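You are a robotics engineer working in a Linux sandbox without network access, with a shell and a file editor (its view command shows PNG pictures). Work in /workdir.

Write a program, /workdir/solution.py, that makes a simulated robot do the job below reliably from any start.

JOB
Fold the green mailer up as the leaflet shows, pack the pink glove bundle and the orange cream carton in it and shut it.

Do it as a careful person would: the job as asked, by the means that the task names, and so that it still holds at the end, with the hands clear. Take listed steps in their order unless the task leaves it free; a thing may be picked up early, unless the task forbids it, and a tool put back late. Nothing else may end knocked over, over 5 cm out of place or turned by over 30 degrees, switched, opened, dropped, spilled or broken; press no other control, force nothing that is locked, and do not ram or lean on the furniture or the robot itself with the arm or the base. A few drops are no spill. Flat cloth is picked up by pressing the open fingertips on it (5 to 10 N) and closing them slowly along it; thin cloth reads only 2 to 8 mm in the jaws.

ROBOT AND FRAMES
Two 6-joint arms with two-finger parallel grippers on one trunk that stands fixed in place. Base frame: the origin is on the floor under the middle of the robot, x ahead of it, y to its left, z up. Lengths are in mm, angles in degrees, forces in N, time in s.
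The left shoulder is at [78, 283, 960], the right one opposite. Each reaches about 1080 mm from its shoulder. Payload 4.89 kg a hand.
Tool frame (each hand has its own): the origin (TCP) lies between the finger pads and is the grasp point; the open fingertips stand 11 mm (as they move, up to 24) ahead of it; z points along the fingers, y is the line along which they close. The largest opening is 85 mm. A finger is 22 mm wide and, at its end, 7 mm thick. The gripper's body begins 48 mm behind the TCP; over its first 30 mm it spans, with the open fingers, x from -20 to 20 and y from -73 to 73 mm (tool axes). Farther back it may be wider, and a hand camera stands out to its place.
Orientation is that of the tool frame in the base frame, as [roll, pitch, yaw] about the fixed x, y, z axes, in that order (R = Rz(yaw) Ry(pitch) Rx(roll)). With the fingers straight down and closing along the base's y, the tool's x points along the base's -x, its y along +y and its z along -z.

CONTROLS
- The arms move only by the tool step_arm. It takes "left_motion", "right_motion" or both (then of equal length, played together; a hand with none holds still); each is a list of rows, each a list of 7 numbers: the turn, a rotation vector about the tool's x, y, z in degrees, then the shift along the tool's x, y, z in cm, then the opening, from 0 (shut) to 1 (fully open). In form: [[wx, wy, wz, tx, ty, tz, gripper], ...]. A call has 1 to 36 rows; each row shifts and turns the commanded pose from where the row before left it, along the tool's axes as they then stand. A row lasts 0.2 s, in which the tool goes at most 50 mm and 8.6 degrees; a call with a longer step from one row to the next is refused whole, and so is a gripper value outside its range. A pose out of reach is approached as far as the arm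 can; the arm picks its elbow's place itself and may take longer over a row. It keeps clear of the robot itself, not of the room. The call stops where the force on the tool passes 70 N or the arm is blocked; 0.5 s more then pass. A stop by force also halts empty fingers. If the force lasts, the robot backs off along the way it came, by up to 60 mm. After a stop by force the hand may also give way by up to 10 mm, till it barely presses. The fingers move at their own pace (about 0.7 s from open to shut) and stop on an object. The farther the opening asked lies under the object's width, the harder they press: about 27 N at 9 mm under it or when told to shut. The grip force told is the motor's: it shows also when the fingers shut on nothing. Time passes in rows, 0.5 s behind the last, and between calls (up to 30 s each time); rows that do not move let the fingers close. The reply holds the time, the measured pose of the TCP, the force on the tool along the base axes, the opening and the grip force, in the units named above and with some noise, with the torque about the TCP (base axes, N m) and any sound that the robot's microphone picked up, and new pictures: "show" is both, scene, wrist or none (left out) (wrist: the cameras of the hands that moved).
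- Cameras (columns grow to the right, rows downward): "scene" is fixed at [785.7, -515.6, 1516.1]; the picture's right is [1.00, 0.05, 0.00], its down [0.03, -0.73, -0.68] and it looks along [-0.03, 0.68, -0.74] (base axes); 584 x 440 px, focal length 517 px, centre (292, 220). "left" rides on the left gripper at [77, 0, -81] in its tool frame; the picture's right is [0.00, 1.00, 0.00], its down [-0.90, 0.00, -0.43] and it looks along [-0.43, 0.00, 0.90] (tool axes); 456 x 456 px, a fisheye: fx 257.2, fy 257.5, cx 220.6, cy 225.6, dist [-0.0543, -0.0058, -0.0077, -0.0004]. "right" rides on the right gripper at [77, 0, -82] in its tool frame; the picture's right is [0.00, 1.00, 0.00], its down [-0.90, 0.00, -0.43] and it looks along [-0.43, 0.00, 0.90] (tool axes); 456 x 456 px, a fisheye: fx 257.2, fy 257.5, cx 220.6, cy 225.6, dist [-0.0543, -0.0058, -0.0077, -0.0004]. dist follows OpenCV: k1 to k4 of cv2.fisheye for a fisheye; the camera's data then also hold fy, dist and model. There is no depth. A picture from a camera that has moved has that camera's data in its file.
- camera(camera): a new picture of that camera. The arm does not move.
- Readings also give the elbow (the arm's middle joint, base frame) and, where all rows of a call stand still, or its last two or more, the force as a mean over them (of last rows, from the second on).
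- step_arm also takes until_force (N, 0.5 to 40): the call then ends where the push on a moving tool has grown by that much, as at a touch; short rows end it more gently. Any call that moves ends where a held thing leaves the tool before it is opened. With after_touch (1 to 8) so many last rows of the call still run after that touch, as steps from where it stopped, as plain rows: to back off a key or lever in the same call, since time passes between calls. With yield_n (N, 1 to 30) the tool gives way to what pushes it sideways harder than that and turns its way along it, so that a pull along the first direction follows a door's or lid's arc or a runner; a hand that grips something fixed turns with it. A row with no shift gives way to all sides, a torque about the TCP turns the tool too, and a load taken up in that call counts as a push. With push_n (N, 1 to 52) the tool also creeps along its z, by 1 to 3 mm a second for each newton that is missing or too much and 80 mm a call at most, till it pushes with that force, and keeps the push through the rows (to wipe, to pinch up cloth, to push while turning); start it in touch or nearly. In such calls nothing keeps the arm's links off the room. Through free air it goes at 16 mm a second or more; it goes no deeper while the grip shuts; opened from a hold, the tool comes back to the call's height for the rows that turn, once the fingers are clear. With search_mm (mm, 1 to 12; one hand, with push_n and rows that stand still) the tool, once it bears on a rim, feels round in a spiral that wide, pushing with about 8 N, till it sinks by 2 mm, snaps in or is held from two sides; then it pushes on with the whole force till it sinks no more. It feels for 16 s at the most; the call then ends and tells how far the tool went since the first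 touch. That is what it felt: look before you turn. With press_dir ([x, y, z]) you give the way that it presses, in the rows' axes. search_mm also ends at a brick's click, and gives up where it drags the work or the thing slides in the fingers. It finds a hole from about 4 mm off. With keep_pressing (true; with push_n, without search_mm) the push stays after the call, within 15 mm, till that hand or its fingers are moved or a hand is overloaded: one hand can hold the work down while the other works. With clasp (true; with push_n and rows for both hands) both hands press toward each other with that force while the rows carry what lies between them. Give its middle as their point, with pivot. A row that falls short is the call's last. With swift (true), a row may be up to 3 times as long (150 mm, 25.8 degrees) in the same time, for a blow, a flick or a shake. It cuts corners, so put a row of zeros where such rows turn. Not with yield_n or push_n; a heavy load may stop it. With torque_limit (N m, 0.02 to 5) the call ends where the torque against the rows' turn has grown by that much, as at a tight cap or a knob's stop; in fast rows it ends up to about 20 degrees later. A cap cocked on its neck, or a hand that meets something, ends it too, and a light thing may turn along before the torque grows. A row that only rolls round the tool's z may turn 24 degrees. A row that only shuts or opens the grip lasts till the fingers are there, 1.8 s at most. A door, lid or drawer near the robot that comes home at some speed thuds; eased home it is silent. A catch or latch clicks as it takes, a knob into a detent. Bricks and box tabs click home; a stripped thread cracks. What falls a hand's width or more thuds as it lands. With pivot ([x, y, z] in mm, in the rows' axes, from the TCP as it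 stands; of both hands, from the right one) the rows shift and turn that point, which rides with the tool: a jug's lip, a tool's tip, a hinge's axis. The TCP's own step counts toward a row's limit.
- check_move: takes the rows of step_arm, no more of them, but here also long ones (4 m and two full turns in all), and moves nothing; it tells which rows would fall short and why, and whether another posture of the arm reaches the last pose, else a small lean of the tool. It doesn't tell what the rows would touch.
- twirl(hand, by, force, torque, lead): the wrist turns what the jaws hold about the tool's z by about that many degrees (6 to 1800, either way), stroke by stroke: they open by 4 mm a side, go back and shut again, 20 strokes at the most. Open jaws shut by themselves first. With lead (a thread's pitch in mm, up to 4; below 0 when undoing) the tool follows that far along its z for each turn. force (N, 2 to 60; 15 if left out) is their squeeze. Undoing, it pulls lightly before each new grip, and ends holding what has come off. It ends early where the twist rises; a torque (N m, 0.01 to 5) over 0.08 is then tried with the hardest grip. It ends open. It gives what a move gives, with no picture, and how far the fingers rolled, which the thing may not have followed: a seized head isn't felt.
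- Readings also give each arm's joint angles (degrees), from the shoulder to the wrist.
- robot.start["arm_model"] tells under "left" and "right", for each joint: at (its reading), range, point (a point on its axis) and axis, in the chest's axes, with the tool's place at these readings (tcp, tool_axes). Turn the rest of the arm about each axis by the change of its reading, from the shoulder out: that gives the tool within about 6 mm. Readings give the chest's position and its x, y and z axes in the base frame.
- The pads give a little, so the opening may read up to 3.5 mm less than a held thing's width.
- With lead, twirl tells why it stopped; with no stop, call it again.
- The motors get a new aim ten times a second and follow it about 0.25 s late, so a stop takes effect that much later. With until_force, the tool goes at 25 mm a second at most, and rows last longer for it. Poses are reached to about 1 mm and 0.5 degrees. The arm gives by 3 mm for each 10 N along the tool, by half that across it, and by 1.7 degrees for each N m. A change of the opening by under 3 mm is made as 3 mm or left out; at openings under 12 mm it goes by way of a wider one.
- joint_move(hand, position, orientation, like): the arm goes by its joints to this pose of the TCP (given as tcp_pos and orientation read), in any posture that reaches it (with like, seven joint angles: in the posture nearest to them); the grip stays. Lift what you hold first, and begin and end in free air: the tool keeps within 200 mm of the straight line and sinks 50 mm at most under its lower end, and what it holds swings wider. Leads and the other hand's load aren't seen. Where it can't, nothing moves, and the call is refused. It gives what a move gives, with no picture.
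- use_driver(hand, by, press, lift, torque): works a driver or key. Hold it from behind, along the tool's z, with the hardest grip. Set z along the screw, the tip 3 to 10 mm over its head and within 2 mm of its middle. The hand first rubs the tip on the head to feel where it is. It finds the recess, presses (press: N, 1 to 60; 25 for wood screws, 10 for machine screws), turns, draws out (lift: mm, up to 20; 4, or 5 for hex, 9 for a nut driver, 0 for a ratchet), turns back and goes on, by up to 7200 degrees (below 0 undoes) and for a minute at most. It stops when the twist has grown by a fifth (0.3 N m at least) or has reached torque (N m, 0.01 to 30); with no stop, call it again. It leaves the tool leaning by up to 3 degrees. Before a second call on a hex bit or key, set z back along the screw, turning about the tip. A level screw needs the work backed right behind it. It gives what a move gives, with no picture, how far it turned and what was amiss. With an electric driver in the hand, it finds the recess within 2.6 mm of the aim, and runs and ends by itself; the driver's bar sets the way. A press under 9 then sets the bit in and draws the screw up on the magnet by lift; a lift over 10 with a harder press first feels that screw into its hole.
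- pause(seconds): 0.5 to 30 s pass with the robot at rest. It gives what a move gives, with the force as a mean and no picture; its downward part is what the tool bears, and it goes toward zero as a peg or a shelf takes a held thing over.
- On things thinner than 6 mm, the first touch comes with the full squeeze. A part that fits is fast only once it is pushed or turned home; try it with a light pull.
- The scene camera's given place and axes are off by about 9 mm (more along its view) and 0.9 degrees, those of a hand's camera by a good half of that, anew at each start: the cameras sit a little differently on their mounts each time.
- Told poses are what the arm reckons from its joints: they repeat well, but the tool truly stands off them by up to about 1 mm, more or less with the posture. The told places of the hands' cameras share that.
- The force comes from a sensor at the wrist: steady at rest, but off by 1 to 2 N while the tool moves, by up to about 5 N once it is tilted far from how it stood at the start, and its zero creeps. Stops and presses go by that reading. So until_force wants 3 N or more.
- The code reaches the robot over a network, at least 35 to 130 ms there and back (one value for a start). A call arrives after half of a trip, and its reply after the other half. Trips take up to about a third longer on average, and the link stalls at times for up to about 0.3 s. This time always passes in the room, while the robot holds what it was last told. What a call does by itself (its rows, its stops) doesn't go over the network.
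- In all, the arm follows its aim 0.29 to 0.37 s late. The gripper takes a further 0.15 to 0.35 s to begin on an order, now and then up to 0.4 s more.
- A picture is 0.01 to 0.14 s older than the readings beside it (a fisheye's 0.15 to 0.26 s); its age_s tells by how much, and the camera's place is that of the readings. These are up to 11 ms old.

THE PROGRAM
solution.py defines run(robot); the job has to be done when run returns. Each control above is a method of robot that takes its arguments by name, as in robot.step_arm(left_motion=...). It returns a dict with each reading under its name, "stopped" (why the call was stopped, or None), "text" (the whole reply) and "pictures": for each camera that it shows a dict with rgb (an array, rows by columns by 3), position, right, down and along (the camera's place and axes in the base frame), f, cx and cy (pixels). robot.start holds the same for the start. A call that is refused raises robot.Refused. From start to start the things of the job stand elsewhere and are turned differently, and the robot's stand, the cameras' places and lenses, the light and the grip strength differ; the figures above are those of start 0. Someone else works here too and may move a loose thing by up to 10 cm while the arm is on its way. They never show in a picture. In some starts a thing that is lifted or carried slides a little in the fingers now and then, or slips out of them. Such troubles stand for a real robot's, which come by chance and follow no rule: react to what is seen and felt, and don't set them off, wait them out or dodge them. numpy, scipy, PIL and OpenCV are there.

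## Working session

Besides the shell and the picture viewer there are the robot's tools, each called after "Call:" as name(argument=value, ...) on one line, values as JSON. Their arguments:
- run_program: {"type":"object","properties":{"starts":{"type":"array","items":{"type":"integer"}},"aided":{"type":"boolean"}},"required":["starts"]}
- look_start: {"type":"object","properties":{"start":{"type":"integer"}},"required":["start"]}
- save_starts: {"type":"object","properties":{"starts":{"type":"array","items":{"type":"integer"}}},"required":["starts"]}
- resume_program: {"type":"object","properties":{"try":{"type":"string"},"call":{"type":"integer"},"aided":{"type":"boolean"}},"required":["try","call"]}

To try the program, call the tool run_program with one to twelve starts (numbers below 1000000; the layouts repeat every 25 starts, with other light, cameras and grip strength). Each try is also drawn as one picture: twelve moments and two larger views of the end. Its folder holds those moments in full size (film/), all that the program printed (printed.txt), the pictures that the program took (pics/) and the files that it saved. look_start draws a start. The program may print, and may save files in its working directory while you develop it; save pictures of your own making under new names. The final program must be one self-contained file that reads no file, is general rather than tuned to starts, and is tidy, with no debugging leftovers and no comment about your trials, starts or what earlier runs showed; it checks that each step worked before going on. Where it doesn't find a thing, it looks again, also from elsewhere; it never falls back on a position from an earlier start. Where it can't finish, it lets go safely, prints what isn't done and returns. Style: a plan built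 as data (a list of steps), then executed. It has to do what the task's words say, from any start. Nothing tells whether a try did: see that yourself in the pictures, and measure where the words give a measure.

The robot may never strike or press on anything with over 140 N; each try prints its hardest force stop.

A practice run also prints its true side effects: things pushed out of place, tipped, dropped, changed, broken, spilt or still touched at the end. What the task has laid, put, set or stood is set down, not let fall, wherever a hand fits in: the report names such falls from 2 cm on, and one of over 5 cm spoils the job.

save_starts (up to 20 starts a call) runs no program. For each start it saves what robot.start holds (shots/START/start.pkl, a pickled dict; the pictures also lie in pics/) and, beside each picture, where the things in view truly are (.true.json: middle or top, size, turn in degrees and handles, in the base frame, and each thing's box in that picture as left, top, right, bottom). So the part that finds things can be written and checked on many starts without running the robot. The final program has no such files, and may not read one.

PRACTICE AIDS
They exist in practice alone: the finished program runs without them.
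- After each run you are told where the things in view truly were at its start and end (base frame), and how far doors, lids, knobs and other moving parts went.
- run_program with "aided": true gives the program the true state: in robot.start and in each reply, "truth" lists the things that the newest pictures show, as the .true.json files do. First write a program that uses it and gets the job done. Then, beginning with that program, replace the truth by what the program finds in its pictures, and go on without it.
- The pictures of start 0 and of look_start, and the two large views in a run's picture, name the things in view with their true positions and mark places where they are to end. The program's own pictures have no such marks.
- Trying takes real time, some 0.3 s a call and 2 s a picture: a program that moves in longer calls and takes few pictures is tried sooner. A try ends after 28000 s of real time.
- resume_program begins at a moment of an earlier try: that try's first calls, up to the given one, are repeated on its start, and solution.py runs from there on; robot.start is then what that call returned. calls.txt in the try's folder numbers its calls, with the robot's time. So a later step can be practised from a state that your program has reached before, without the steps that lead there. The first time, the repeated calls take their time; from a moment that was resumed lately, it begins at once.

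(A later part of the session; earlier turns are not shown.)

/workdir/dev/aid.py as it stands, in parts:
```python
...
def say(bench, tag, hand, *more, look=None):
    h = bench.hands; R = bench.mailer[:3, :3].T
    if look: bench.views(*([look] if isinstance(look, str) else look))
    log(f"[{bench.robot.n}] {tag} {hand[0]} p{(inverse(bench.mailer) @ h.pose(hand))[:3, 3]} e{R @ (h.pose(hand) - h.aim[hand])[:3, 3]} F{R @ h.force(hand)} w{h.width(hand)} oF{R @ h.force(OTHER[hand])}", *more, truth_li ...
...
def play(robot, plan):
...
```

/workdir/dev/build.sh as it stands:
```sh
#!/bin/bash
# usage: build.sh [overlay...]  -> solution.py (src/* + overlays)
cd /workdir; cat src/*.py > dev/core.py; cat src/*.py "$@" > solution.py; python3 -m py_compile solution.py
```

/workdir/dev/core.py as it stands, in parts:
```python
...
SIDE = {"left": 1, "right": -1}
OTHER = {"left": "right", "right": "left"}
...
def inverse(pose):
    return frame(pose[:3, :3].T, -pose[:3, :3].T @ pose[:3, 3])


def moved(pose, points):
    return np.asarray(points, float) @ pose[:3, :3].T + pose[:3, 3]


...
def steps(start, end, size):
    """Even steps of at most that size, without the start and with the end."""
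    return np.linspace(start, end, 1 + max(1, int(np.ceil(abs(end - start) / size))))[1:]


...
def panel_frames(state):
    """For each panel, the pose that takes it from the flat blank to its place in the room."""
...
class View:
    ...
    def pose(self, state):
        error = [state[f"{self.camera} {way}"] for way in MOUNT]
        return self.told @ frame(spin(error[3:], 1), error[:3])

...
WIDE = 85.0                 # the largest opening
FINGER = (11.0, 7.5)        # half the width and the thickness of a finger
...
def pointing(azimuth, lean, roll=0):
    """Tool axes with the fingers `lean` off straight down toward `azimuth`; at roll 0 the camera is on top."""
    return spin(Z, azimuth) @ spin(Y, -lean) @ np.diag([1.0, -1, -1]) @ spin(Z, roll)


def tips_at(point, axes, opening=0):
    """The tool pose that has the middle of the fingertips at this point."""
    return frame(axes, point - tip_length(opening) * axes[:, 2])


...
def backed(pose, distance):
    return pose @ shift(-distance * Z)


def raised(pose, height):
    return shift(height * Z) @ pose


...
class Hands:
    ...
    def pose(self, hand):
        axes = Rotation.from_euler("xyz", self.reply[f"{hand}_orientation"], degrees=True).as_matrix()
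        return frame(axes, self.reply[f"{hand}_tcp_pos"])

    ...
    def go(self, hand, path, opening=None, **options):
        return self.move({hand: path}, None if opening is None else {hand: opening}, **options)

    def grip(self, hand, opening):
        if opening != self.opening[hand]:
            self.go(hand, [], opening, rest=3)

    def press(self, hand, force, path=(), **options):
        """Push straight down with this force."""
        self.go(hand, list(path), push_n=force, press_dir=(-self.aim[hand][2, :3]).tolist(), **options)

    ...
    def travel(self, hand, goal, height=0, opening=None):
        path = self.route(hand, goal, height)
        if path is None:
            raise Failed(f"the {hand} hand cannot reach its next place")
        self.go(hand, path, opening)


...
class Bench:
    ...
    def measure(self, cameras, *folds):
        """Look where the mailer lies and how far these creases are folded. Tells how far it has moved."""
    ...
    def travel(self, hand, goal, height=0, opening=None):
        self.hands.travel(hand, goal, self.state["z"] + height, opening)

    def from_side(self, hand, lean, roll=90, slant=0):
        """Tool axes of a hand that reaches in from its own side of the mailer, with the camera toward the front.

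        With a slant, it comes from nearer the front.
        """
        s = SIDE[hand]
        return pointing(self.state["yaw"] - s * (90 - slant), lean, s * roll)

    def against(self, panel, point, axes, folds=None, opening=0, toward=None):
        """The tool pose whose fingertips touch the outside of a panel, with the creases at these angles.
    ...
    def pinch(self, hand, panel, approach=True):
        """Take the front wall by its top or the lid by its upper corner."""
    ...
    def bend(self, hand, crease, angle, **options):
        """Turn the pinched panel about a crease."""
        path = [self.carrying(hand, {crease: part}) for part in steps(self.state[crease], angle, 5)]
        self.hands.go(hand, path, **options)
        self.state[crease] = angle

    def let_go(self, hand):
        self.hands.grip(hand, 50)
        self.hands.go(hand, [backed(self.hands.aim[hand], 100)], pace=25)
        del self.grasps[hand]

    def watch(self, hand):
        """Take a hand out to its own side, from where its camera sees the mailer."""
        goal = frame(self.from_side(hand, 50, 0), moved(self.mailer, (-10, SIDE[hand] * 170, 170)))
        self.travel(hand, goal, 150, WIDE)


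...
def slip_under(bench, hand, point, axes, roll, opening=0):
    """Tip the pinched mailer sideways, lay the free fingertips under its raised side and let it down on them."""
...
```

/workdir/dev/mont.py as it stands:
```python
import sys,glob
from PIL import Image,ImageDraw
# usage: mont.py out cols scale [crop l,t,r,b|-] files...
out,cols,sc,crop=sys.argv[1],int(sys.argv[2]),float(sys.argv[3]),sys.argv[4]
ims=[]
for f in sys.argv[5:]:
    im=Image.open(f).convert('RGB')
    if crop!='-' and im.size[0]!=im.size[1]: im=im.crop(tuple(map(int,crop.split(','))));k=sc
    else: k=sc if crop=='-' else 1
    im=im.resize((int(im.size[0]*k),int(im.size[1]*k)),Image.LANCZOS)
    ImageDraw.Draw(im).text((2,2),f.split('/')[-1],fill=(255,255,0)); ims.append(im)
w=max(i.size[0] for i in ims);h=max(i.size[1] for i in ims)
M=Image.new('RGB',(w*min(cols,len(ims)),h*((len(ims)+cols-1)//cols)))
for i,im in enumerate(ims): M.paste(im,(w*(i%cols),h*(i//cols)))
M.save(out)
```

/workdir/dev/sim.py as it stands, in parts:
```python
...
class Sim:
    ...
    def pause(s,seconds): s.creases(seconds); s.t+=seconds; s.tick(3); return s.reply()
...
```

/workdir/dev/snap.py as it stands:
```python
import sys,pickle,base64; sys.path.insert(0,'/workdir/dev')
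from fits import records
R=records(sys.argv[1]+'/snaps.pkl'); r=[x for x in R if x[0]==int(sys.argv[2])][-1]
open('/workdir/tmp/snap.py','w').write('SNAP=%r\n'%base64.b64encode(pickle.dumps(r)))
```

Call:
resume_program(try="014_start14", call=169, aided=true)

```text
start 14: the program ran to its end; ended at 389 s after 28 calls; force stops 0; side effects: mailer front is still touched; mailer right inner is still touched; picture: runs/015_start14/film.png
truly, at the start (base frame, mm): green mailer middle [692.0, 109.0, 731.0], turned -53.0 degrees; pink glove bundle middle [896.0, -92.0, 743.0], turned -47.0 degrees; green mailer inside top [696.0, 112.0, 733.0], turned -53.0 degrees; orange cream carton middle [998.0, 5.0, 743.0], turned -47.0 degrees; green mailer left back ear middle [697.0, 249.0, 731.0], turned to 0.0 degrees (shut 90.0, open 0.0); green mailer left lid wing middle [773.0, 294.0, 731.0], turned to 0.0 degrees (shut 90.0, open 0.0); green mailer left wall top middle [600.0, 234.0, 731.0], turned to 0.0 degrees (shut 90.0, open 0.0); green mailer left outer wall middle [621.0, 206.0, 731.0], turned to -0.0 degrees (shut 90.0, open 0.0); green mailer left inner wall middle [580.0, 261.0, 731.0], turned to 0.0 degrees (shut 90.0, open 0.0); green mailer back wall middle [763.0, 162.0, 731.0], turned to -0.0 degrees (shut 90.0, open 0.0); green mailer lid middle [833.0, 213.0, 731.0], turned to -0.0 degrees (shut 90.0, open 0.0); green mailer tuck flap middle [899.0, 262.0, 731.0], turned to -0.0 degrees (shut 90.0, open 0.0); green mailer left front ear middle [557.0, 146.0, 731.0], turned to -0.0 degrees (shut 90.0, open 0.0); green mailer right lid wing middle [893.0, 133.0, 731.0], turned to 0.0 degrees (shut 90.0, open 0.0); green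 mailer right back ear middle [827.0, 72.0, 731.0], turned to 0.0 degrees (shut 90.0, open 0.0); green mailer front wall middle [622.0, 57.0, 731.0], turned to 0.0 degrees (shut 90.0, open 0.0)
truly, at the end (base frame, mm): green mailer middle [638.0, 159.0, 731.0], turned -90.0 degrees; pink glove bundle middle [896.0, -92.0, 743.0], turned -47.0 degrees; green mailer inside top [642.0, 159.0, 733.0], turned -90.0 degrees; orange cream carton middle [998.0, 5.0, 743.0], turned -47.0 degrees; green mailer right inner wall middle [638.0, 89.0, 772.0], turned to 108.3 degrees (shut 90.0, open 0.0); green mailer right outer wall middle [638.0, 70.0, 763.0], turned to 89.2 degrees (shut 90.0, open 0.0); green mailer right wall top middle [638.0, 72.0, 797.0], turned to 43.5 degrees (shut 90.0, open 0.0); green mailer right front ear middle [606.0, 74.0, 762.0], turned to 89.6 degrees (shut 90.0, open 0.0); green mailer right back ear middle [677.0, 73.0, 767.0], turned to 89.3 degrees (shut 90.0, open 0.0); green mailer front wall middle [582.0, 159.0, 763.0], turned to 89.8 degrees (shut 90.0, open 0.0); green mailer left front ear middle [607.0, 242.0, 762.0], turned to 93.8 degrees (shut 90.0, open 0.0); green mailer back wall middle [702.0, 158.0, 762.0], turned to 76.7 degrees (shut 90.0, open 0.0); green mailer left back ear middle [678.0, 242.0, 767.0], turned to 92.5 degrees (shut 90.0, open 0.0); green mailer right lid wing middle [721.0, 58.0, 847.0], turned to 0.2 degrees (shut 90.0, open 0.0); green mailer left outer wall middle [639.0, 279.0, 732.0], turned to 0.6 degrees (shut 90.0, open 0.0); green mailer lid middle [722.0, 158.0, 846.0], turned to 0.2 degrees (shut 90.0, open 0.0)
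truly, parts that move: green mailer left back ear turns from 90 (shut) to 0 (open) degrees: 0 at the start, -2.2 to 155.2 on the way, 92.5 at the end; green mailer left lid wing turns from 90 (shut) to 0 (open) degrees: 0 at the start, 0 to 22.1 on the way, 6.1 at the end; green mailer left wall top turns from 90 (shut) to 0 (open) degrees: 0 at the start, 0 to 0.9 on the way, 0.9 at the end; green mailer left outer wall turns from 90 (shut) to 0 (open) degrees: -0 at the start, -0 to 4.8 on the way, 0.6 at the end; green mailer left inner wall turns from 90 (shut) to 0 (open) degrees: 0 at the start, 0 to 0.7 on the way, 0.7 at the end; green mailer back wall turns from 90 (shut) to 0 (open) degrees: -0 at the start, -0 to 136.1 on the way, 76.7 at the end; green mailer lid turns from 90 (shut) to 0 (open) degrees: -0 at the start, -1.7 to 7.7 on the way, 0.2 at the end; green mailer tuck flap turns from 90 (shut) to 0 (open) degrees: -0 at the start, -0 to -0 on the way, 0 at the end
```

```bash
cd /workdir; cut -c1-230 runs/015_start14/log.txt; ls runs/015_start14/pics/*.png | tail -11 | xargs python3 dev/mont.py tmp/a.png 4 0.8 -
```

```text
[173] tipped l p[-57.   51.5  78.6] e[-0.5 -0.9 -0.9] F[ 1.3 -1.4  2. ] w2.9 oF[-3.4  1.4  2.2] TRUE 638,161,751 y0 t10 bw=74 fw=83 lbe=93 lfe=94 low=5 rbe=91 rfe=94
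[176] under r p[ -32.3 -217.2   27.5] e[-0.3  0.7 -0.5] F[-3.8  0.5  1.9] w0.0 oF[ 1.  -0.9  4. ] TRUE 639,160,732 y0 t0 bw=74 fw=90 lbe=93 lfe=94 rbe=91 rfe=94 riw=6 row=12 rwt=6
[178] 65 r p[ -16.  -151.9  123.7] e[-1.   0.2 -0.4] F[-0.2 -0.9  0. ] w0.0 oF[1.2 0.5 3.5] TRUE 639,161,732 y1 t0 bw=74 fw=90 lbe=93 lfe=94 rbe=91 rfe=94 riw=8 row=59 rwt=8
[180] opened r p[ -16.2 -152.2  124. ] e[-1.2 -0.1 -0.1] F[-0.1 -0.6 -0.5] w85.0 oF[ 1.2 -0.   3.2] TRUE 639,161,732 y0 t0 bw=74 fw=90 lbe=93 lfe=94 rbe=91 rfe=94 riw=6 row=80 rwt=7
[182] roll 30 r p[  -0.5 -114.9  117.3] e[-0.5  0.1 -1.1] F[ 0.4 -2.5  0.2] w85.0 oF[1.1 1.3 2.9] TRUE 639,161,732 y1 t0 bw=74 fw=90 lbe=93 lfe=94 rbe=91 rfe=94 riw=13 row=90 rwt=16
[184] roll 60 r p[ -0.4 -96.4 103.3] e[-0.4  0.3 -0. ] F[-1.2 -1.1  1.4] w85.7 oF[1.  0.1 2.9] TRUE 639,161,732 y1 t0 bw=74 fw=90 lbe=93 lfe=94 rbe=94 rfe=94 riw=13 row=90 rwt=39
[186] roll 90 r p[ -0.8 -88.6  80.7] e[-0.8  0.2 -0.1] F[ 0.6 -0.7  3.4] w85.3 oF[ 0.3 -0.4  4.8] TRUE 639,161,732 y0 t0 bw=74 fw=90 lbe=93 lfe=94 rbe=99 rfe=94 riw=23 row=90 rwt=64
[189] astride r p[ -0.6 -84.5  42.8] e[-0.6  0.5  0.8] F[-0.3  0.5  2.9] w85.7 oF[ 1.8 -0.3  2.3] TRUE 639,161,732 y0 t0 bw=74 fw=90 lbe=93 lfe=94 rbe=93 rfe=94 riw=88 row=90 rwt=46
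[191] squeeze 50 r p[ -1.4 -81.3  44.3] e[-1.4  3.7  2.3] F[-0.8  8.3  5.1] w51.5 oF[ 2.4 -9.1  3.3] TRUE 639,157,731 y0 t0 bw=74 fw=90 lbe=92 lfe=94 rbe=89 rfe=94 riw=106 row=89 rwt=40
[193] squeeze 22 r p[ -1.5 -80.7  44.8] e[-1.5  4.3  2.8] F[-0.4 13.7  4.6] w28.4 oF[  3.1 -14.2   3.1] TRUE 639,155,731 y-1 t0 bw=75 fw=89 lbe=92 lfe=94 rbe=89 rfe=93 riw=114 row=90 rwt=42
[195] squeeze 0 r p[ -1.4 -82.8  44.8] e[-1.4  2.2  2.8] F[-0.8  6.9  5.4] w20.9 oF[  1.9 -10.2   3.1] TRUE 638,156,731 y-1 t0 bw=76 fw=90 lbe=92 lfe=94 rbe=90 rfe=91 riw=119 row=90 rwt=46
[197] eased r p[ -1.4 -81.1  46.9] e[-1.4  3.9  4.9] F[-0.5  3.3  3.7] w40.7 oF[ 1.3 -4.8  2.9] TRUE 638,159,731 y0 t0 bw=77 fw=90 lbe=92 lfe=94 rbe=89 rfe=90 riw=108 row=89 rwt=44
== [197] t=389 done roll_side right
```

View /workdir/tmp/a.png

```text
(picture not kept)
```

```bash
cd /workdir; cat > dev/x2.py <<'EOF'
def exp(bench):
    hands = bench.hands; hand, holder, s = 'right', 'left', -1
    outer, top, inner = (f"{hand} {name}" for name in ("outer wall", "wall top", "inner wall"))
    bench.bend(holder, "front wall", 90)
    def raising(angle):
        axes = bench.from_side(hand, np.interp(angle, (10, 65), (55, 0)))
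        end = (np.interp(angle, (45, 65), (-32, -15)), s * 218.6, 0)
        rim = moved(panel_frames({**bench.state, outer: angle})[inner], end)
        return tips_at(rim + axes @ (0, s * FINGER[1], 19), axes)
    def rolling(angle):
        folds = {outer: 91, top: angle / 2, inner: angle / 2}
        return bench.against(inner, (0, s * 198), bench.from_side(hand, 0), folds, WIDE, -s * Y)
    slip_under(bench, hand, (-32, s * 198), bench.from_side(hand, 55), 7)
    hands.go(hand, [*map(raising, steps(10, 65, 5))], pace=14, rest=1)
    hands.grip(hand, WIDE)
    hands.go(hand, [*map(rolling, steps(-10, 90, 10))], pace=8, rest=1)
    astride = tips_at(moved(bench.mailer, (0, s * 85, 31)), bench.from_side(hand, 0), WIDE)
    hands.go(hand, [astride], pace=6, rest=1)
    hands.grip(hand, 0)
    say(bench, "squeeze", hand, look=holder)
    bench.let_go(holder)
    bench.watch(holder)
    say(bench, "free", hand, look=holder)
    bench.state.update({outer: 90, top: 46, inner: 119})
    bench.measure([holder], "front wall", "back wall")
    bench.pinch(holder, "lid")
    for a in (82, 87, 91, 95):
        bench.bend(holder, "back wall", a, pace=6, rest=2)
        say(bench, f"back {a}", hand, look=hand)
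    bench.bend(holder, "back wall", 90, pace=6, rest=2)
    bench.let_go(holder)
    bench.watch(holder)
    say(bench, "free", hand, look=holder)
    hands.grip(hand, 30)
    say(bench, "eased", hand, look=holder)
def run(robot):
    play(robot, [(exp,)])
EOF
dev/build.sh dev/aid.py tmp/snap.py dev/x2.py
```

```text
(no output)
```

Call:
resume_program(try="014_start14", call=169, aided=true)

```text
start 14: the program ran to its end; ended at 409 s after 36 calls; force stops 0; side effects: mailer right side is still touched; mailer right inner is still touched; picture: runs/016_start14/film.png
truly, at the start (base frame, mm): green mailer middle [692.0, 109.0, 731.0], turned -53.0 degrees; pink glove bundle middle [896.0, -92.0, 743.0], turned -47.0 degrees; green mailer inside top [696.0, 112.0, 733.0], turned -53.0 degrees; orange cream carton middle [998.0, 5.0, 743.0], turned -47.0 degrees; green mailer left back ear middle [697.0, 249.0, 731.0], turned to 0.0 degrees (shut 90.0, open 0.0); green mailer left lid wing middle [773.0, 294.0, 731.0], turned to 0.0 degrees (shut 90.0, open 0.0); green mailer left wall top middle [600.0, 234.0, 731.0], turned to 0.0 degrees (shut 90.0, open 0.0); green mailer left outer wall middle [621.0, 206.0, 731.0], turned to -0.0 degrees (shut 90.0, open 0.0); green mailer left inner wall middle [580.0, 261.0, 731.0], turned to 0.0 degrees (shut 90.0, open 0.0); green mailer back wall middle [763.0, 162.0, 731.0], turned to -0.0 degrees (shut 90.0, open 0.0); green mailer lid middle [833.0, 213.0, 731.0], turned to -0.0 degrees (shut 90.0, open 0.0); green mailer tuck flap middle [899.0, 262.0, 731.0], turned to -0.0 degrees (shut 90.0, open 0.0); green mailer left front ear middle [557.0, 146.0, 731.0], turned to -0.0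 degrees (shut 90.0, open 0.0); green mailer right lid wing middle [893.0, 133.0, 731.0], turned to 0.0 degrees (shut 90.0, open 0.0); green mailer right back ear middle [827.0, 72.0, 731.0], turned to 0.0 degrees (shut 90.0, open 0.0); green mailer front wall middle [622.0, 57.0, 731.0], turned to 0.0 degrees (shut 90.0, open 0.0)
truly, at the end (base frame, mm): green mailer middle [638.0, 150.0, 731.0], turned -90.0 degrees; pink glove bundle middle [896.0, -92.0, 743.0], turned -47.0 degrees; green mailer inside top [642.0, 150.0, 733.0], turned -90.0 degrees; orange cream carton middle [998.0, 5.0, 743.0], turned -47.0 degrees; green mailer right inner wall middle [638.0, 79.0, 771.0], turned to 107.1 degrees (shut 90.0, open 0.0); green mailer right outer wall middle [638.0, 61.0, 763.0], turned to 88.9 degrees (shut 90.0, open 0.0); green mailer right wall top middle [638.0, 63.0, 797.0], turned to 48.4 degrees (shut 90.0, open 0.0); green mailer right back ear middle [675.0, 65.0, 765.0], turned to 89.3 degrees (shut 90.0, open 0.0); green mailer right front ear middle [602.0, 65.0, 765.0], turned to 89.3 degrees (shut 90.0, open 0.0); green mailer back wall middle [699.0, 151.0, 763.0], turned to 81.3 degrees (shut 90.0, open 0.0); green mailer front wall middle [577.0, 150.0, 762.0], turned to 81.3 degrees (shut 90.0, open 0.0); green mailer right lid wing middle [712.0, 50.0, 849.0], turned to -0.6 degrees (shut 90.0, open 0.0); green mailer left lid wing middle [709.0, 251.0, 849.0], turned to 5.5 degrees (shut 90.0, open 0.0); green mailer lid middle [711.0, 151.0, 848.0], turned to 0.8 degrees (shut 90.0, open 0.0); green mailer left front ear middle [601.0, 233.0, 765.0], turned to 93.7 degrees (shut 90.0, open 0.0); green mailer left back ear middle [674.0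, 234.0, 765.0], turned to 92.5 degrees (shut 90.0, open 0.0)
truly, parts that move: green mailer left back ear turns from 90 (shut) to 0 (open) degrees: 0 at the start, 0 to 92.6 on the way, 92.5 at the end; green mailer left lid wing turns from 90 (shut) to 0 (open) degrees: 0 at the start, 0 to 6.1 on the way, 5.5 at the end; green mailer left wall top turns from 90 (shut) to 0 (open) degrees: 0 at the start, 0 to 0.9 on the way, 0.9 at the end; green mailer left outer wall turns from 90 (shut) to 0 (open) degrees: -0 at the start, -0 to 4.8 on the way, 0.5 at the end; green mailer left inner wall turns from 90 (shut) to 0 (open) degrees: 0 at the start, 0 to 0.7 on the way, 0.6 at the end; green mailer back wall turns from 90 (shut) to 0 (open) degrees: -0 at the start, -0 to 82.1 on the way, 81.3 at the end; green mailer lid turns from 90 (shut) to 0 (open) degrees: -0 at the start, -2.8 to 13.8 on the way, 0.8 at the end; green mailer tuck flap turns from 90 (shut) to 0 (open) degrees: -0 at the start, -1.1 to -0 on the way, -1 at the end
```

```bash
cd /workdir; d=$(ls -d runs/* | tail -1); cut -c1-230 $d/log.txt; ls $d/pics/*.png | tail -10 | xargs python3 dev/mont.py tmp/a.png 5 0.7 -
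```

```text
[173] tipped l p[-56.9  51.4  78.8] e[-0.4 -1.  -0.7] F[ 1.3 -1.4  2. ] w2.9 oF[-3.4  1.4  2.2] TRUE 638,161,751 y0 t10 bw=74 fw=83 lbe=93 lfe=94 low=5 rbe=91 rfe=94
[181] squeeze r p[ -1.7 -82.4  46.6] e[-1.7  2.6  4.6] F[-2.6  8.5  8.7] w24.1 oF[  3.3 -12.3   2.9] TRUE 638,155,731 y-1 t0 bw=75 fw=90 lbe=92 lfe=94 rbe=89 rfe=92 riw=116 row=90 rwt=44
[185] free r p[ -1.  -85.5  45.5] e[-1.  -0.5  3.5] F[-2.5 -2.6  9.4] w18.4 oF[ 0.8 -1.9  2.6] TRUE 638,155,731 y0 t0 bw=77 fw=80 lfe=94 llw=6 rbe=90 rfe=90 riw=117 row=90 rwt=50
[187] seen 638.4,154.5,730.1 y0.4 fw=80.0 bw=77.8 misfit 0.003 0.005 TRUE 638,155,731 y0 t0 bw=78 fw=80 lfe=94 llw=6 rbe=90 rfe=90 riw=117 row=90 rwt=50
[190] pinched l p[ 89.7  68.8 161.3] e[-1.4 -1.1 -0.1] F[-0.4 -2.3  3.4] w2.9 oF[-0.2  0.1  5.7] 
[192] back 82 r p[  0.4 -79.3  43.9] e[-0.7  0.   1.9] F[-1.8 -1.1  5.4] w9.4 oF[ 3.7 -1.9  2. ] TRUE 638,160,732 y1 t0 bw=81 fw=81 lbe=92 llw=6 l=2 rbe=90 rfe=90 riw=121 row=90 rwt=59
[194] back 87 r p[ -0.2 -78.9  44.1] e[-1.3  0.4  2.1] F[-4.  -0.9  6.6] w9.4 oF[ 7.8 -2.2  1.4] TRUE 636,160,732 y1 t0 bw=81 fw=81 lbe=92 llw=6 l=7 rbe=90 rfe=90 riw=120 row=90 rwt=59
[196] back 91 r p[ -1.2 -78.7  44.2] e[-2.3  0.7  2.2] F[-6.  -0.3  7.1] w9.4 oF[10.6 -1.4  1.2] TRUE 634,161,733 y2 t1 bw=81 fw=81 lbe=92 llw=5 l=12 rbe=90 rfe=90 riw=120 row=90 rwt=60
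[198] back 95 r p[ -2.1 -78.   45. ] e[-3.2  1.4  3. ] F[-10.9  -0.5   9.1] w9.7 oF[16.3  1.   4.6] TRUE 632,161,733 y3 t1 bw=82 fw=81 lbe=92 llw=4 l=14 rbe=90 rfe=90 riw=120 row=90 rwt=60
[203] free r p[  0.6 -79.2  43.8] e[-0.5  0.1  1.8] F[-1.7 -0.8  6.9] w9.4 oF[ 1.8 -2.1  2.5] TRUE 638,160,732 y0 t0 bw=82 fw=81 lbe=92 lfe=94 llw=6 rbe=90 rfe=90 riw=119 row=90 rwt=60
[205] eased r p[  0.3 -79.3  43.9] e[-0.8  0.   1.9] F[-0.5  0.6  0.1] w29.9 oF[ 1.9 -1.9  2.2] TRUE 638,150,731 y0 t0 bw=81 fw=81 lbe=92 lfe=94 llw=6 rbe=89 rfe=89 riw=107 row=89 rwt=48
== [205] t=409 done exp
```

```bash
cd /workdir; cat > dev/x2.py <<'EOF'
def exp(bench):
    hands = bench.hands; hand, holder, s = 'right', 'left', -1
    outer, top, inner = (f"{hand} {name}" for name in ("outer wall", "wall top", "inner wall"))
    bench.let_go(holder)
    bench.pinch(holder, "lid")
    bench.bend(holder, "back wall", 90)
    def raising(angle):
        axes = bench.from_side(hand, np.interp(angle, (10, 65), (55, 0)))
        end = (np.interp(angle, (45, 65), (-32, -15)), s * 218.6, 0)
        rim = moved(panel_frames({**bench.state, outer: angle})[inner], end)
        return tips_at(rim + axes @ (0, s * FINGER[1], 19), axes)
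    def rolling(angle):
        folds = {outer: 91, top: angle / 2, inner: angle / 2}
        return bench.against(inner, (-8, s * 198), bench.from_side(hand, 0), folds, WIDE, -s * Y)
    slip_under(bench, hand, (-32, s * 198), bench.from_side(hand, 55), 9)
    say(bench, "under", hand, look=hand)
    hands.go(hand, [*map(raising, steps(10, 65, 5))], pace=14, rest=1)
    hands.grip(hand, WIDE)
    hands.go(hand, [*map(rolling, steps(-10, 90, 10))], pace=8, rest=1)
    say(bench, "roll 90", hand, look=hand)
    astride = tips_at(moved(bench.mailer, (-8, s * 85, 40)), bench.from_side(hand, 0), WIDE)
    hands.go(hand, [astride], pace=6, rest=1)
    say(bench, "astride", hand, look=hand)
    hands.grip(hand, 0)
    say(bench, "squeeze", hand, look=hand)
    bench.robot.pause(seconds=3)
    say(bench, "squeeze", hand, look=hand)
    for f in (15, 25, 35):
        hands.press(hand, f, rest=5)
        say(bench, f"press {f}", hand, look=hand)
    hands.grip(hand, 40)
    say(bench, "eased", hand, look=SIDE)
def run(robot):
    play(robot, [(exp,)])
EOF
dev/build.sh dev/aid.py tmp/snap.py dev/x2.py
```

```text
(no output)
```

Call:
resume_program(try="014_start14", call=169, aided=true)

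```text
start 14: the program ran to its end; ended at 401 s after 31 calls; force stops 0; side effects: mailer lid is still touched; mailer flap is still touched; mailer left dust is still touched; mailer right inner is still touched; picture: runs/017_start14/film.png
truly, at the start (base frame, mm): green mailer middle [692.0, 109.0, 731.0], turned -53.0 degrees; pink glove bundle middle [896.0, -92.0, 743.0], turned -47.0 degrees; green mailer inside top [696.0, 112.0, 733.0], turned -53.0 degrees; orange cream carton middle [998.0, 5.0, 743.0], turned -47.0 degrees; green mailer left back ear middle [697.0, 249.0, 731.0], turned to 0.0 degrees (shut 90.0, open 0.0); green mailer left lid wing middle [773.0, 294.0, 731.0], turned to 0.0 degrees (shut 90.0, open 0.0); green mailer left wall top middle [600.0, 234.0, 731.0], turned to 0.0 degrees (shut 90.0, open 0.0); green mailer left outer wall middle [621.0, 206.0, 731.0], turned to -0.0 degrees (shut 90.0, open 0.0); green mailer left inner wall middle [580.0, 261.0, 731.0], turned to 0.0 degrees (shut 90.0, open 0.0); green mailer back wall middle [763.0, 162.0, 731.0], turned to -0.0 degrees (shut 90.0, open 0.0); green mailer lid middle [833.0, 213.0, 731.0], turned to -0.0 degrees (shut 90.0, open 0.0); green mailer tuck flap middle [899.0, 262.0, 731.0], turned to -0.0 degrees (shut 90.0, open 0.0); green mailer left front ear middle [557.0, 146.0, 731.0], turned to -0.0 degrees (shut 90.0, open 0.0); green mailer right lid wing middle [893.0, 133.0, 731.0], turned to 0.0 degrees (shut 90.0, open 0.0); green mailer right back ear middle [827.0, 72.0, 731.0], turned to 0.0 degrees (shut 90.0, open 0.0); green mailer front wall middle [622.0, 57.0, 731.0], turned to 0.0 degrees (shut 90.0, open 0.0)
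truly, at the end (base frame, mm): green mailer middle [638.0, 159.0, 732.0], turned -89.0 degrees; pink glove bundle middle [896.0, -92.0, 743.0], turned -47.0 degrees; green mailer inside top [642.0, 159.0, 733.0], turned -89.0 degrees; orange cream carton middle [998.0, 5.0, 743.0], turned -47.0 degrees; green mailer right inner wall middle [638.0, 88.0, 770.0], turned to 96.7 degrees (shut 90.0, open 0.0); green mailer right outer wall middle [638.0, 70.0, 763.0], turned to 88.5 degrees (shut 90.0, open 0.0); green mailer right wall top middle [638.0, 72.0, 797.0], turned to 59.4 degrees (shut 90.0, open 0.0); green mailer right front ear middle [602.0, 73.0, 765.0], turned to 89.2 degrees (shut 90.0, open 0.0); green mailer right back ear middle [671.0, 74.0, 763.0], turned to 89.5 degrees (shut 90.0, open 0.0); green mailer left lid wing middle [694.0, 260.0, 850.0], turned to 1.7 degrees (shut 90.0, open 0.0); green mailer tuck flap middle [696.0, 159.0, 933.0], turned to 0.0 degrees (shut 90.0, open 0.0); green mailer lid middle [695.0, 159.0, 850.0], turned to 1.0 degrees (shut 90.0, open 0.0); green mailer right lid wing middle [696.0, 59.0, 850.0], turned to 0.2 degrees (shut 90.0, open 0.0); green mailer front wall middle [577.0, 158.0, 762.0], turned to 81.9 degrees (shut 90.0, open 0.0); green mailer back wall middle [695.0, 159.0, 764.0], turned to 88.6 degrees (shut 90.0, open 0.0); green mailer left back ear middle [669.0, 243.0, 763.0], turned to 92.5 degrees (shut 90.0, open 0.0)
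truly, parts that move: green mailer left back ear turns from 90 (shut) to 0 (open) degrees: 0 at the start, 0 to 92.6 on the way, 92.5 at the end; green mailer left lid wing turns from 90 (shut) to 0 (open) degrees: 0 at the start, 0 to 6.1 on the way, 1.7 at the end; green mailer left wall top turns from 90 (shut) to 0 (open) degrees: 0 at the start, 0 to 0 on the way, -0 at the end; green mailer left outer wall turns from 90 (shut) to 0 (open) degrees: -0 at the start, -0 to 3.1 on the way, 3.1 at the end; green mailer left inner wall turns from 90 (shut) to 0 (open) degrees: 0 at the start, 0 to 0 on the way, -0 at the end; green mailer back wall turns from 90 (shut) to 0 (open) degrees: -0 at the start, -0 to 88.8 on the way, 88.6 at the end; green mailer lid turns from 90 (shut) to 0 (open) degrees: -0 at the start, -0 to 2.5 on the way, 1 at the end; green mailer tuck flap turns from 90 (shut) to 0 (open) degrees: -0 at the start, -0 to -0 on the way, 0 at the end
```

```bash
cd /workdir; d=$(ls -d runs/* | tail -1); cut -c1-230 $d/log.txt; ls $d/pics/*.png | tail -10 | xargs python3 dev/mont.py tmp/a.png 5 0.7 -
```

```text
[174] pinched l p[ 97.9  69.2 158.8] e[-0.7 -0.8 -0.8] F[ 1.  -1.7  3.8] w2.9 oF[-3.1  0.8  2. ] 
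[178] tipped l p[ 55.4  97.1 185.7] e[-1.1 -0.5 -0.5] F[ 1.6 -2.8  2.8] w2.9 oF[-3.5  1.8  3. ] TRUE 636,162,761 y0 t10 bw=83 lbe=92 lfe=94 llw=2 low=3 rfe=94
[181] under r p[ -32.8 -217.4   27.1] e[-0.8  0.5 -0.9] F[-3.4  0.2  1.9] w0.0 oF[ 0.9 -1.   3.6] TRUE 636,160,732 y0 t0 bw=87 lbe=92 lfe=94 llw=2 l=2 rbe=91 rfe=94 riw=6 row=12 rwt=6
[185] roll 90 r p[ -9.  -88.4  80.7] e[-1.   0.3 -0.1] F[ 0.3 -0.8  2.2] w85.7 oF[ 1.6 -1.1  2.9] TRUE 636,160,732 y0 t0 bw=88 fw=80 lbe=92 llw=2 rbe=91 rfe=95 riw=18 row=90 rwt=68
[187] astride r p[ -9. -85.  50.] e[-1. -0. -1.] F[ 0.2 -0.1  2.8] w86.0 oF[ 1.9 -1.4  3. ] TRUE 636,160,732 y0 t0 bw=88 fw=80 lbe=92 llw=2 rbe=91 rfe=95 riw=56 row=90 rwt=71
[189] squeeze r p[ -8.4 -85.4  49.3] e[-0.4 -0.4 -1.7] F[-1.4 -1.6  0.2] w9.4 oF[ 2.4 -0.2  4.8] TRUE 637,160,733 y0 t0 bw=88 fw=81 lbe=92 llw=2 l=2 rbe=90 rfe=90 riw=111 row=90 rwt=69
[191] squeeze r p[ -8.4 -85.4  49.3] e[-0.4 -0.4 -1.7] F[-1.4 -1.6  0.2] w9.4 oF[ 2.4 -0.2  4.8] TRUE 637,160,733 y0 t0 bw=88 fw=82 lbe=92 llw=2 l=2 rbe=90 rfe=90 riw=111 row=90 rwt=69
[193] press 15 r p[ -8.1 -84.4  47.4] e[0. 0. 0.] F[-3.5 -3.8 15.8] w9.4 oF[ 3.2 -1.4  2.2] TRUE 637,160,732 y0 t0 bw=88 fw=82 lbe=92 llw=2 l=2 rbe=90 rfe=90 riw=111 row=90 rwt=69
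[195] press 25 r p[ -8.  -84.3  47.3] e[0. 0. 0.] F[-5.  -5.  23.5] w9.4 oF[ 3.2 -0.8  2.1] TRUE 637,161,732 y0 t0 bw=89 fw=82 lbe=92 llw=2 l=2 rbe=90 rfe=90 riw=111 row=90 rwt=69
[197] press 35 r p[ -7.7 -84.   47.2] e[0. 0. 0.] F[-7.7 -7.4 34.8] w9.4 oF[ 4.1 -0.6  1.7] TRUE 638,161,732 y1 t0 bw=89 fw=82 lbe=92 llw=2 rbe=90 rfe=90 riw=110 row=90 rwt=70
[200] eased r p[ -7.1 -84.2  47.6] e[ 0.6 -0.2  0.4] F[0.3 0.7 0.9] w40.3 oF[ 1.8 -2.7  2.9] TRUE 638,159,732 y1 t0 bw=89 fw=82 lbe=92 llw=2 rbe=90 rfe=89 riw=97 row=88 rwt=59
== [200] t=401 done exp
```

```bash
cd /workdir
cat > dev/x2.py <<'EOF'
def hold_ears(bench, hand):
    hands, s = bench.hands, SIDE[hand]
    bench.bend(OTHER[hand], "back wall", 90)
    bench.measure(SIDE, "front wall", "back wall")
    frames = panel_frames(bench.state)
    ends = [moved(inverse(bench.mailer) @ frames[f"{hand} {wall} ear"], (end * 76, s * 137, 0)) for wall, end in (("front", -1), ("back", 1))]
    axes = pointing(bench.state["yaw"], 12, 180)
    over = tips_at(moved(bench.mailer, (np.mean(ends, axis=0)[0] + 1, s * 84, 23)), axes)
    bench.travel(hand, backed(over, 70), 150, 30)
    hands.go(hand, [over], pace=20, rest=1)
    say(bench, "over", hand, ends, look=SIDE)
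    hands.grip(hand, 0)
    say(bench, "ears", hand, look=hand)
    hands.go(hand, [raised(over, -18)], pace=3, rest=2)
    say(bench, "down", hand, look=hand)
    hands.go(hand, [hands.pose(hand)], pace=3, rest=2)
    bench.let_go(OTHER[hand])
    bench.watch(OTHER[hand])
    say(bench, "held", hand, look=OTHER[hand])
    bench.measure(SIDE, "front wall", "back wall")

def roll(bench, hand):
    hands, holder, s = bench.hands, OTHER[hand], SIDE[hand]
    outer, top, inner = (f"{hand} {name}" for name in ("outer wall", "wall top", "inner wall"))
    def raising(angle):
        axes = bench.from_side(hand, np.interp(angle, (10, 65), (55, 0)))
        end = (np.interp(angle, (45, 65), (-32, -15)), s * 218.6, 0)
        rim = moved(panel_frames({**bench.state, outer: angle})[inner], end)
        return tips_at(rim + axes @ (0, s * FINGER[1], 19), axes)
    def rolling(angle):
        folds = {outer: 91, top: angle / 2, inner: angle / 2}
        return bench.against(inner, (-8, s * 198), bench.from_side(hand, 0), folds, WIDE, -s * Y)
    slip_under(bench, hand, (-32, s * 198), bench.from_side(hand, 55), 9)
    say(bench, "under", hand, look=hand)
    hands.go(hand, [*map(raising, steps(10, 65, 5))], pace=14, rest=1)
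    hands.grip(hand, WIDE)
    hands.go(hand, [*map(rolling, steps(-10, 90, 10))], pace=8, rest=1)
    say(bench, "roll 90", hand, look=hand)
    astride = tips_at(moved(bench.mailer, (-8, s * 85, 40)), bench.from_side(hand, 0), WIDE)
    hands.go(hand, [astride], pace=6, rest=1)
    say(bench, "astride", hand, look=hand)
    hands.grip(hand, 0)
    say(bench, "squeeze", hand, look=SIDE)
    hands.grip(hand, 40)
    say(bench, "eased", hand, look=SIDE)
    bench.state.update({outer: 90, top: 90, inner: 90})
    hands.grip(hand, 0)
    hands.grip(holder, 30)
    hands.go(holder, [backed(hands.aim[holder], 80)])
    bench.watch(holder)
    bench.measure(SIDE, "front wall", "back wall")

def swap(bench):
    bench.let_go('left')
    bench.pinch('left', "lid")
def run(robot):
    play(robot, [(swap,), (hold_ears, 'right'), (roll, 'left'), (roll, 'right')])
EOF
dev/build.sh dev/aid.py tmp/snap.py dev/x2.py
```

```text
(no output)
```

Call:
resume_program(try="014_start14", call=169, aided=true)

```text
start 14: the program ran to its end; ended at 429 s after 52 calls; force stops 0; side effects: mailer left side is still touched; mailer left inner is still touched; picture: runs/018_start14/film.png
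truly, at the start (base frame, mm): green mailer middle [692.0, 109.0, 731.0], turned -53.0 degrees; pink glove bundle middle [896.0, -92.0, 743.0], turned -47.0 degrees; green mailer inside top [696.0, 112.0, 733.0], turned -53.0 degrees; orange cream carton middle [998.0, 5.0, 743.0], turned -47.0 degrees; green mailer left back ear middle [697.0, 249.0, 731.0], turned to 0.0 degrees (shut 90.0, open 0.0); green mailer left lid wing middle [773.0, 294.0, 731.0], turned to 0.0 degrees (shut 90.0, open 0.0); green mailer left wall top middle [600.0, 234.0, 731.0], turned to 0.0 degrees (shut 90.0, open 0.0); green mailer left outer wall middle [621.0, 206.0, 731.0], turned to -0.0 degrees (shut 90.0, open 0.0); green mailer left inner wall middle [580.0, 261.0, 731.0], turned to 0.0 degrees (shut 90.0, open 0.0); green mailer back wall middle [763.0, 162.0, 731.0], turned to -0.0 degrees (shut 90.0, open 0.0); green mailer lid middle [833.0, 213.0, 731.0], turned to -0.0 degrees (shut 90.0, open 0.0); green mailer tuck flap middle [899.0, 262.0, 731.0], turned to -0.0 degrees (shut 90.0, open 0.0); green mailer left front ear middle [557.0, 146.0, 731.0], turned to -0.0 degrees (shut 90.0, open 0.0); green mailer right lid wing middle [893.0, 133.0, 731.0], turned to 0.0 degrees (shut 90.0, open 0.0); green mailer right back ear middle [827.0, 72.0, 731.0], turned to 0.0 degrees (shut 90.0, open 0.0); green mailer front wall middle [622.0, 57.0, 731.0], turned to 0.0 degrees (shut 90.0, open 0.0)
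truly, at the end (base frame, mm): green mailer middle [646.0, 169.0, 735.0], turned -91.0 degrees; pink glove bundle middle [896.0, -92.0, 743.0], turned -47.0 degrees; green mailer inside top [650.0, 169.0, 736.0], turned -91.0 degrees; orange cream carton middle [998.0, 5.0, 743.0], turned -47.0 degrees; green mailer left wall top middle [647.0, 258.0, 798.0], turned to 25.3 degrees (shut 90.0, open 0.0); green mailer left inner wall middle [647.0, 235.0, 779.0], turned to 111.4 degrees (shut 90.0, open 0.0); green mailer left front ear middle [610.0, 254.0, 766.0], turned to 92.2 degrees (shut 90.0, open 0.0); green mailer left outer wall middle [647.0, 258.0, 763.0], turned to 89.4 degrees (shut 90.0, open 0.0); green mailer left back ear middle [692.0, 254.0, 769.0], turned to 89.2 degrees (shut 90.0, open 0.0); green mailer right inner wall middle [642.0, -20.0, 743.0], turned to 0.7 degrees (shut 90.0, open 0.0); green mailer front wall middle [583.0, 171.0, 765.0], turned to 79.5 degrees (shut 90.0, open 0.0); green mailer right wall top middle [643.0, 14.0, 741.0], turned to 0.8 degrees (shut 90.0, open 0.0); green mailer left lid wing middle [735.0, 265.0, 846.0], turned to 44.0 degrees (shut 90.0, open 0.0); green mailer back wall middle [714.0, 168.0, 764.0], turned to 67.2 degrees (shut 90.0, open 0.0); green mailer right outer wall middle [643.0, 49.0, 740.0], turned to 0.2 degrees (shut 90.0, open 0.0); green mailer lid middle [748.0, 171.0, 843.0], turned to -0.3 degrees (shut 90.0, open 0.0)
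truly, parts that move: green mailer left back ear turns from 90 (shut) to 0 (open) degrees: 0 at the start, 0 to 100.7 on the way, 89.2 at the end; green mailer left lid wing turns from 90 (shut) to 0 (open) degrees: 0 at the start, 0 to 67.3 on the way, 44 at the end; green mailer left wall top turns from 90 (shut) to 0 (open) degrees: 0 at the start, 0 to 62.1 on the way, 25.3 at the end; green mailer left outer wall turns from 90 (shut) to 0 (open) degrees: -0 at the start, -0 to 90.5 on the way, 89.4 at the end; green mailer left inner wall turns from 90 (shut) to 0 (open) degrees: 0 at the start, 0 to 111.9 on the way, 111.4 at the end; green mailer back wall turns from 90 (shut) to 0 (open) degrees: -0 at the start, -0 to 92.4 on the way, 67.2 at the end; green mailer lid turns from 90 (shut) to 0 (open) degrees: -0 at the start, -3.4 to 2.2 on the way, -0.3 at the end; green mailer tuck flap turns from 90 (shut) to 0 (open) degrees: -0 at the start, -0 to -0 on the way, 0 at the end
```

```bash
cd /workdir; d=$(ls -d runs/* | tail -1); cut -c1-250 $d/log.txt; ls $d/pics/*.png | wc -l
```

```text
[174] pinched l p[ 97.9  69.2 158.8] e[-0.7 -0.8 -0.8] F[ 1.  -1.7  3.8] w2.9 oF[-3.1  0.8  2. ] 
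== [174] t=364 done swap
[178] seen 635.6,158.0,730.1 y0.4 fw=78.9 bw=89.2 misfit 0.000 0.043 0.002 TRUE 635,159,732 y0 t0 bw=88 lbe=93 lfe=94 llw=2 l=2 rbe=91 rfe=94
[182] over r p[ -7.  -83.6  45.4] e[-0.7  0.4 -1.3] F[ 0.6 -0.3  0.5] w29.9 oF[ 2.4 -1.9  3.6] [array([ -9.2, -86.4,  30.5]), array([  4.8, -86.4,  21.6])] TRUE 635,159,732 y0 t0 bw=88 fw=79 lbe=93 llw=2 l=2 rbe=91 rfe=94
[184] ears r p[ -7.  -83.7  45.6] e[-0.7  0.3 -1.1] F[ 0.6 -0.5  0.6] w2.9 oF[ 2.2 -1.5  3.4] TRUE 635,159,732 y0 t0 bw=88 fw=79 lbe=93 llw=2 l=2 rbe=90 rfe=90
[186] down r p[ -5.8 -81.8  39.6] e[ 0.5  2.2 10.9] F[-4.6 -0.6 22.1] w3.2 oF[-0.6 -2.   2.5] TRUE 637,160,732 y0 t0 bw=92 fw=86 lbe=93 llw=2 l=-3 rbe=91 rfe=91
[191] held r p[ -6.4 -81.4  39.5] e[-0.6  0.4 -0.1] F[1.  0.3 2.3] w3.2 oF[ 1.7 -1.8  3.1] TRUE 636,161,732 y0 t0 bw=92 fw=86 lbe=93 lfe=94 llw=6 rbe=90 rfe=90
[194] seen 635.8,161.1,730.1 y0.0 fw=86.7 bw=91.6 misfit 0.004 0.011 0.011 TRUE 636,161,732 y0 t0 bw=92 fw=86 lbe=93 lfe=94 llw=6 rbe=90 rfe=90
== [194] t=384 done hold_ears right
[197] tipped r p[ -5.1 -91.8  59.6] e[ 0.3  0.9 -0.3] F[-0.4 -0.3 -0.3] w3.2 oF[ 1.9 -1.5  3.4] TRUE 637,158,765 y0 t9 bw=92 fw=86 rbe=90 rfe=90
[200] under l p[-33.5 217.4  27.5] e[-1.5 -0.5 -0.5] F[ 1.4 -0.8  2.3] w0.0 oF[-0.9 -1.   2.4] TRUE 636,162,733 y0 t1 bw=92 fw=86 liw=5 low=11 lwt=6 rbe=90 rfe=90
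[204] roll 90 l p[-9.2 88.1 81.7] e[-1.2 -0.6  0.9] F[ 0.8 -0.3  5.6] w86.0 oF[-0.1 -1.4 -0.2] TRUE 642,155,731 y-5 t0 bw=67 fw=87 lbe=101 lfe=94 liw=24 llw=44 low=90 lwt=62 rbe=91 rfe=97
[206] astride l p[-9.1 84.  53.2] e[-1.1 -1.   2.2] F[ 0.4 -0.8  8.9] w86.0 oF[-0.1 -1.5 -0.3] TRUE 642,155,731 y-5 t0 bw=66 fw=87 lbe=93 lfe=94 liw=92 low=90 lwt=38 rbe=91 rfe=96
[209] squeeze l p[-7.8 82.8 61.9] e[ 0.2 -2.2 10.9] F[-2.7 -2.6 29. ] w36.0 oF[ 1.8  5.8 -1. ] TRUE 643,169,731 y-4 t0 bw=67 fw=85 lbe=89 lfe=94 liw=109 low=89 lwt=28 rbe=91 rfe=81
[212] eased l p[-9.3 79.7 63.5] e[-1.3 -5.3 12.5] F[-1.4 -4.3  2.9] w41.0 oF[2.3 3.8 0.1] TRUE 641,164,731 y-3 t0 bw=67 fw=86 lbe=89 lfe=94 liw=104 low=89 lwt=29 rbe=91 rfe=88
[219] seen 644.1,167.6,730.1 y-2.3 fw=78.7 bw=67.5 misfit 0.059 0.029 0.024 TRUE 643,167,731 y-2 t0 bw=67 fw=80 lbe=89 lfe=92 liw=112 llw=44 low=89 lwt=25 rfe=88
== [219] t=422 done roll left
Traceback (most recent call last):
  File "solution.py", line 946, in play
    step(bench, *args); snapshot(bench)
    ~~~~^^^^^^^^^^^^^^
  File "solution.py", line 984, in roll
    slip_under(bench, hand, (-32, s * 198), bench.from_side(hand, 55), 9)
    ~~~~~~~~~~^^^^^^^^^^^^^^^^^^^^^^^^^^^^^^^^^^^^^^^^^^^^^^^^^^^^^^^^^^^
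  File "solution.py", line 793, in slip_under
    hands.go(holder, tipping)
    ~~~~~~~~^^^^^^^^^^^^^^^^^
  File "solution.py", line 517, in go
    return self.move({hand: path}, None if opening is None else {hand: opening}, **options)
           ~~~~~~~~~^^^^^^^^^^^^^^^^^^^^^^^^^^^^^^^^^^^^^^^^^^^^^^^^^^^^^^^^^^^^^^^^^^^^^^^
  File "solution.py", line 511, in move
    raise Failed(stopped or "a hand fell short of its aim")
<run_path>.Failed: a hand fell short of its aim

23
```

```bash
cd /workdir; d=$(ls -d runs/* | tail -1); ls $d/film; ls $d/pics/*.png | xargs -n1 basename | tr '\n' ' '; python3 dev/mont.py tmp/a.png 4 0.8 - $(ls $d/film/*.png | sed -n '5,10p') $(ls $d/pics/*.png | sed -n '8p;14p')
```

```text
00_354s.png
01_354s.png
02_365s.png
03_365s.png
04_384s.png
05_384s.png
06_406s.png
07_406s.png
08_422s.png
09_422s.png
10_429s.png
11_429s.png
201_right.png 208_scene.png 209_left.png 210_right.png 213_left.png 214_right.png 216_right.png 218_right.png 223_left.png 224_scene.png 225_left.png 226_right.png 229_left.png 232_left.png 236_left.png 239_left.png 241_left.png 242_right.png 244_left.png 245_right.png 250_scene.png 251_left.png 252_right.png 
```

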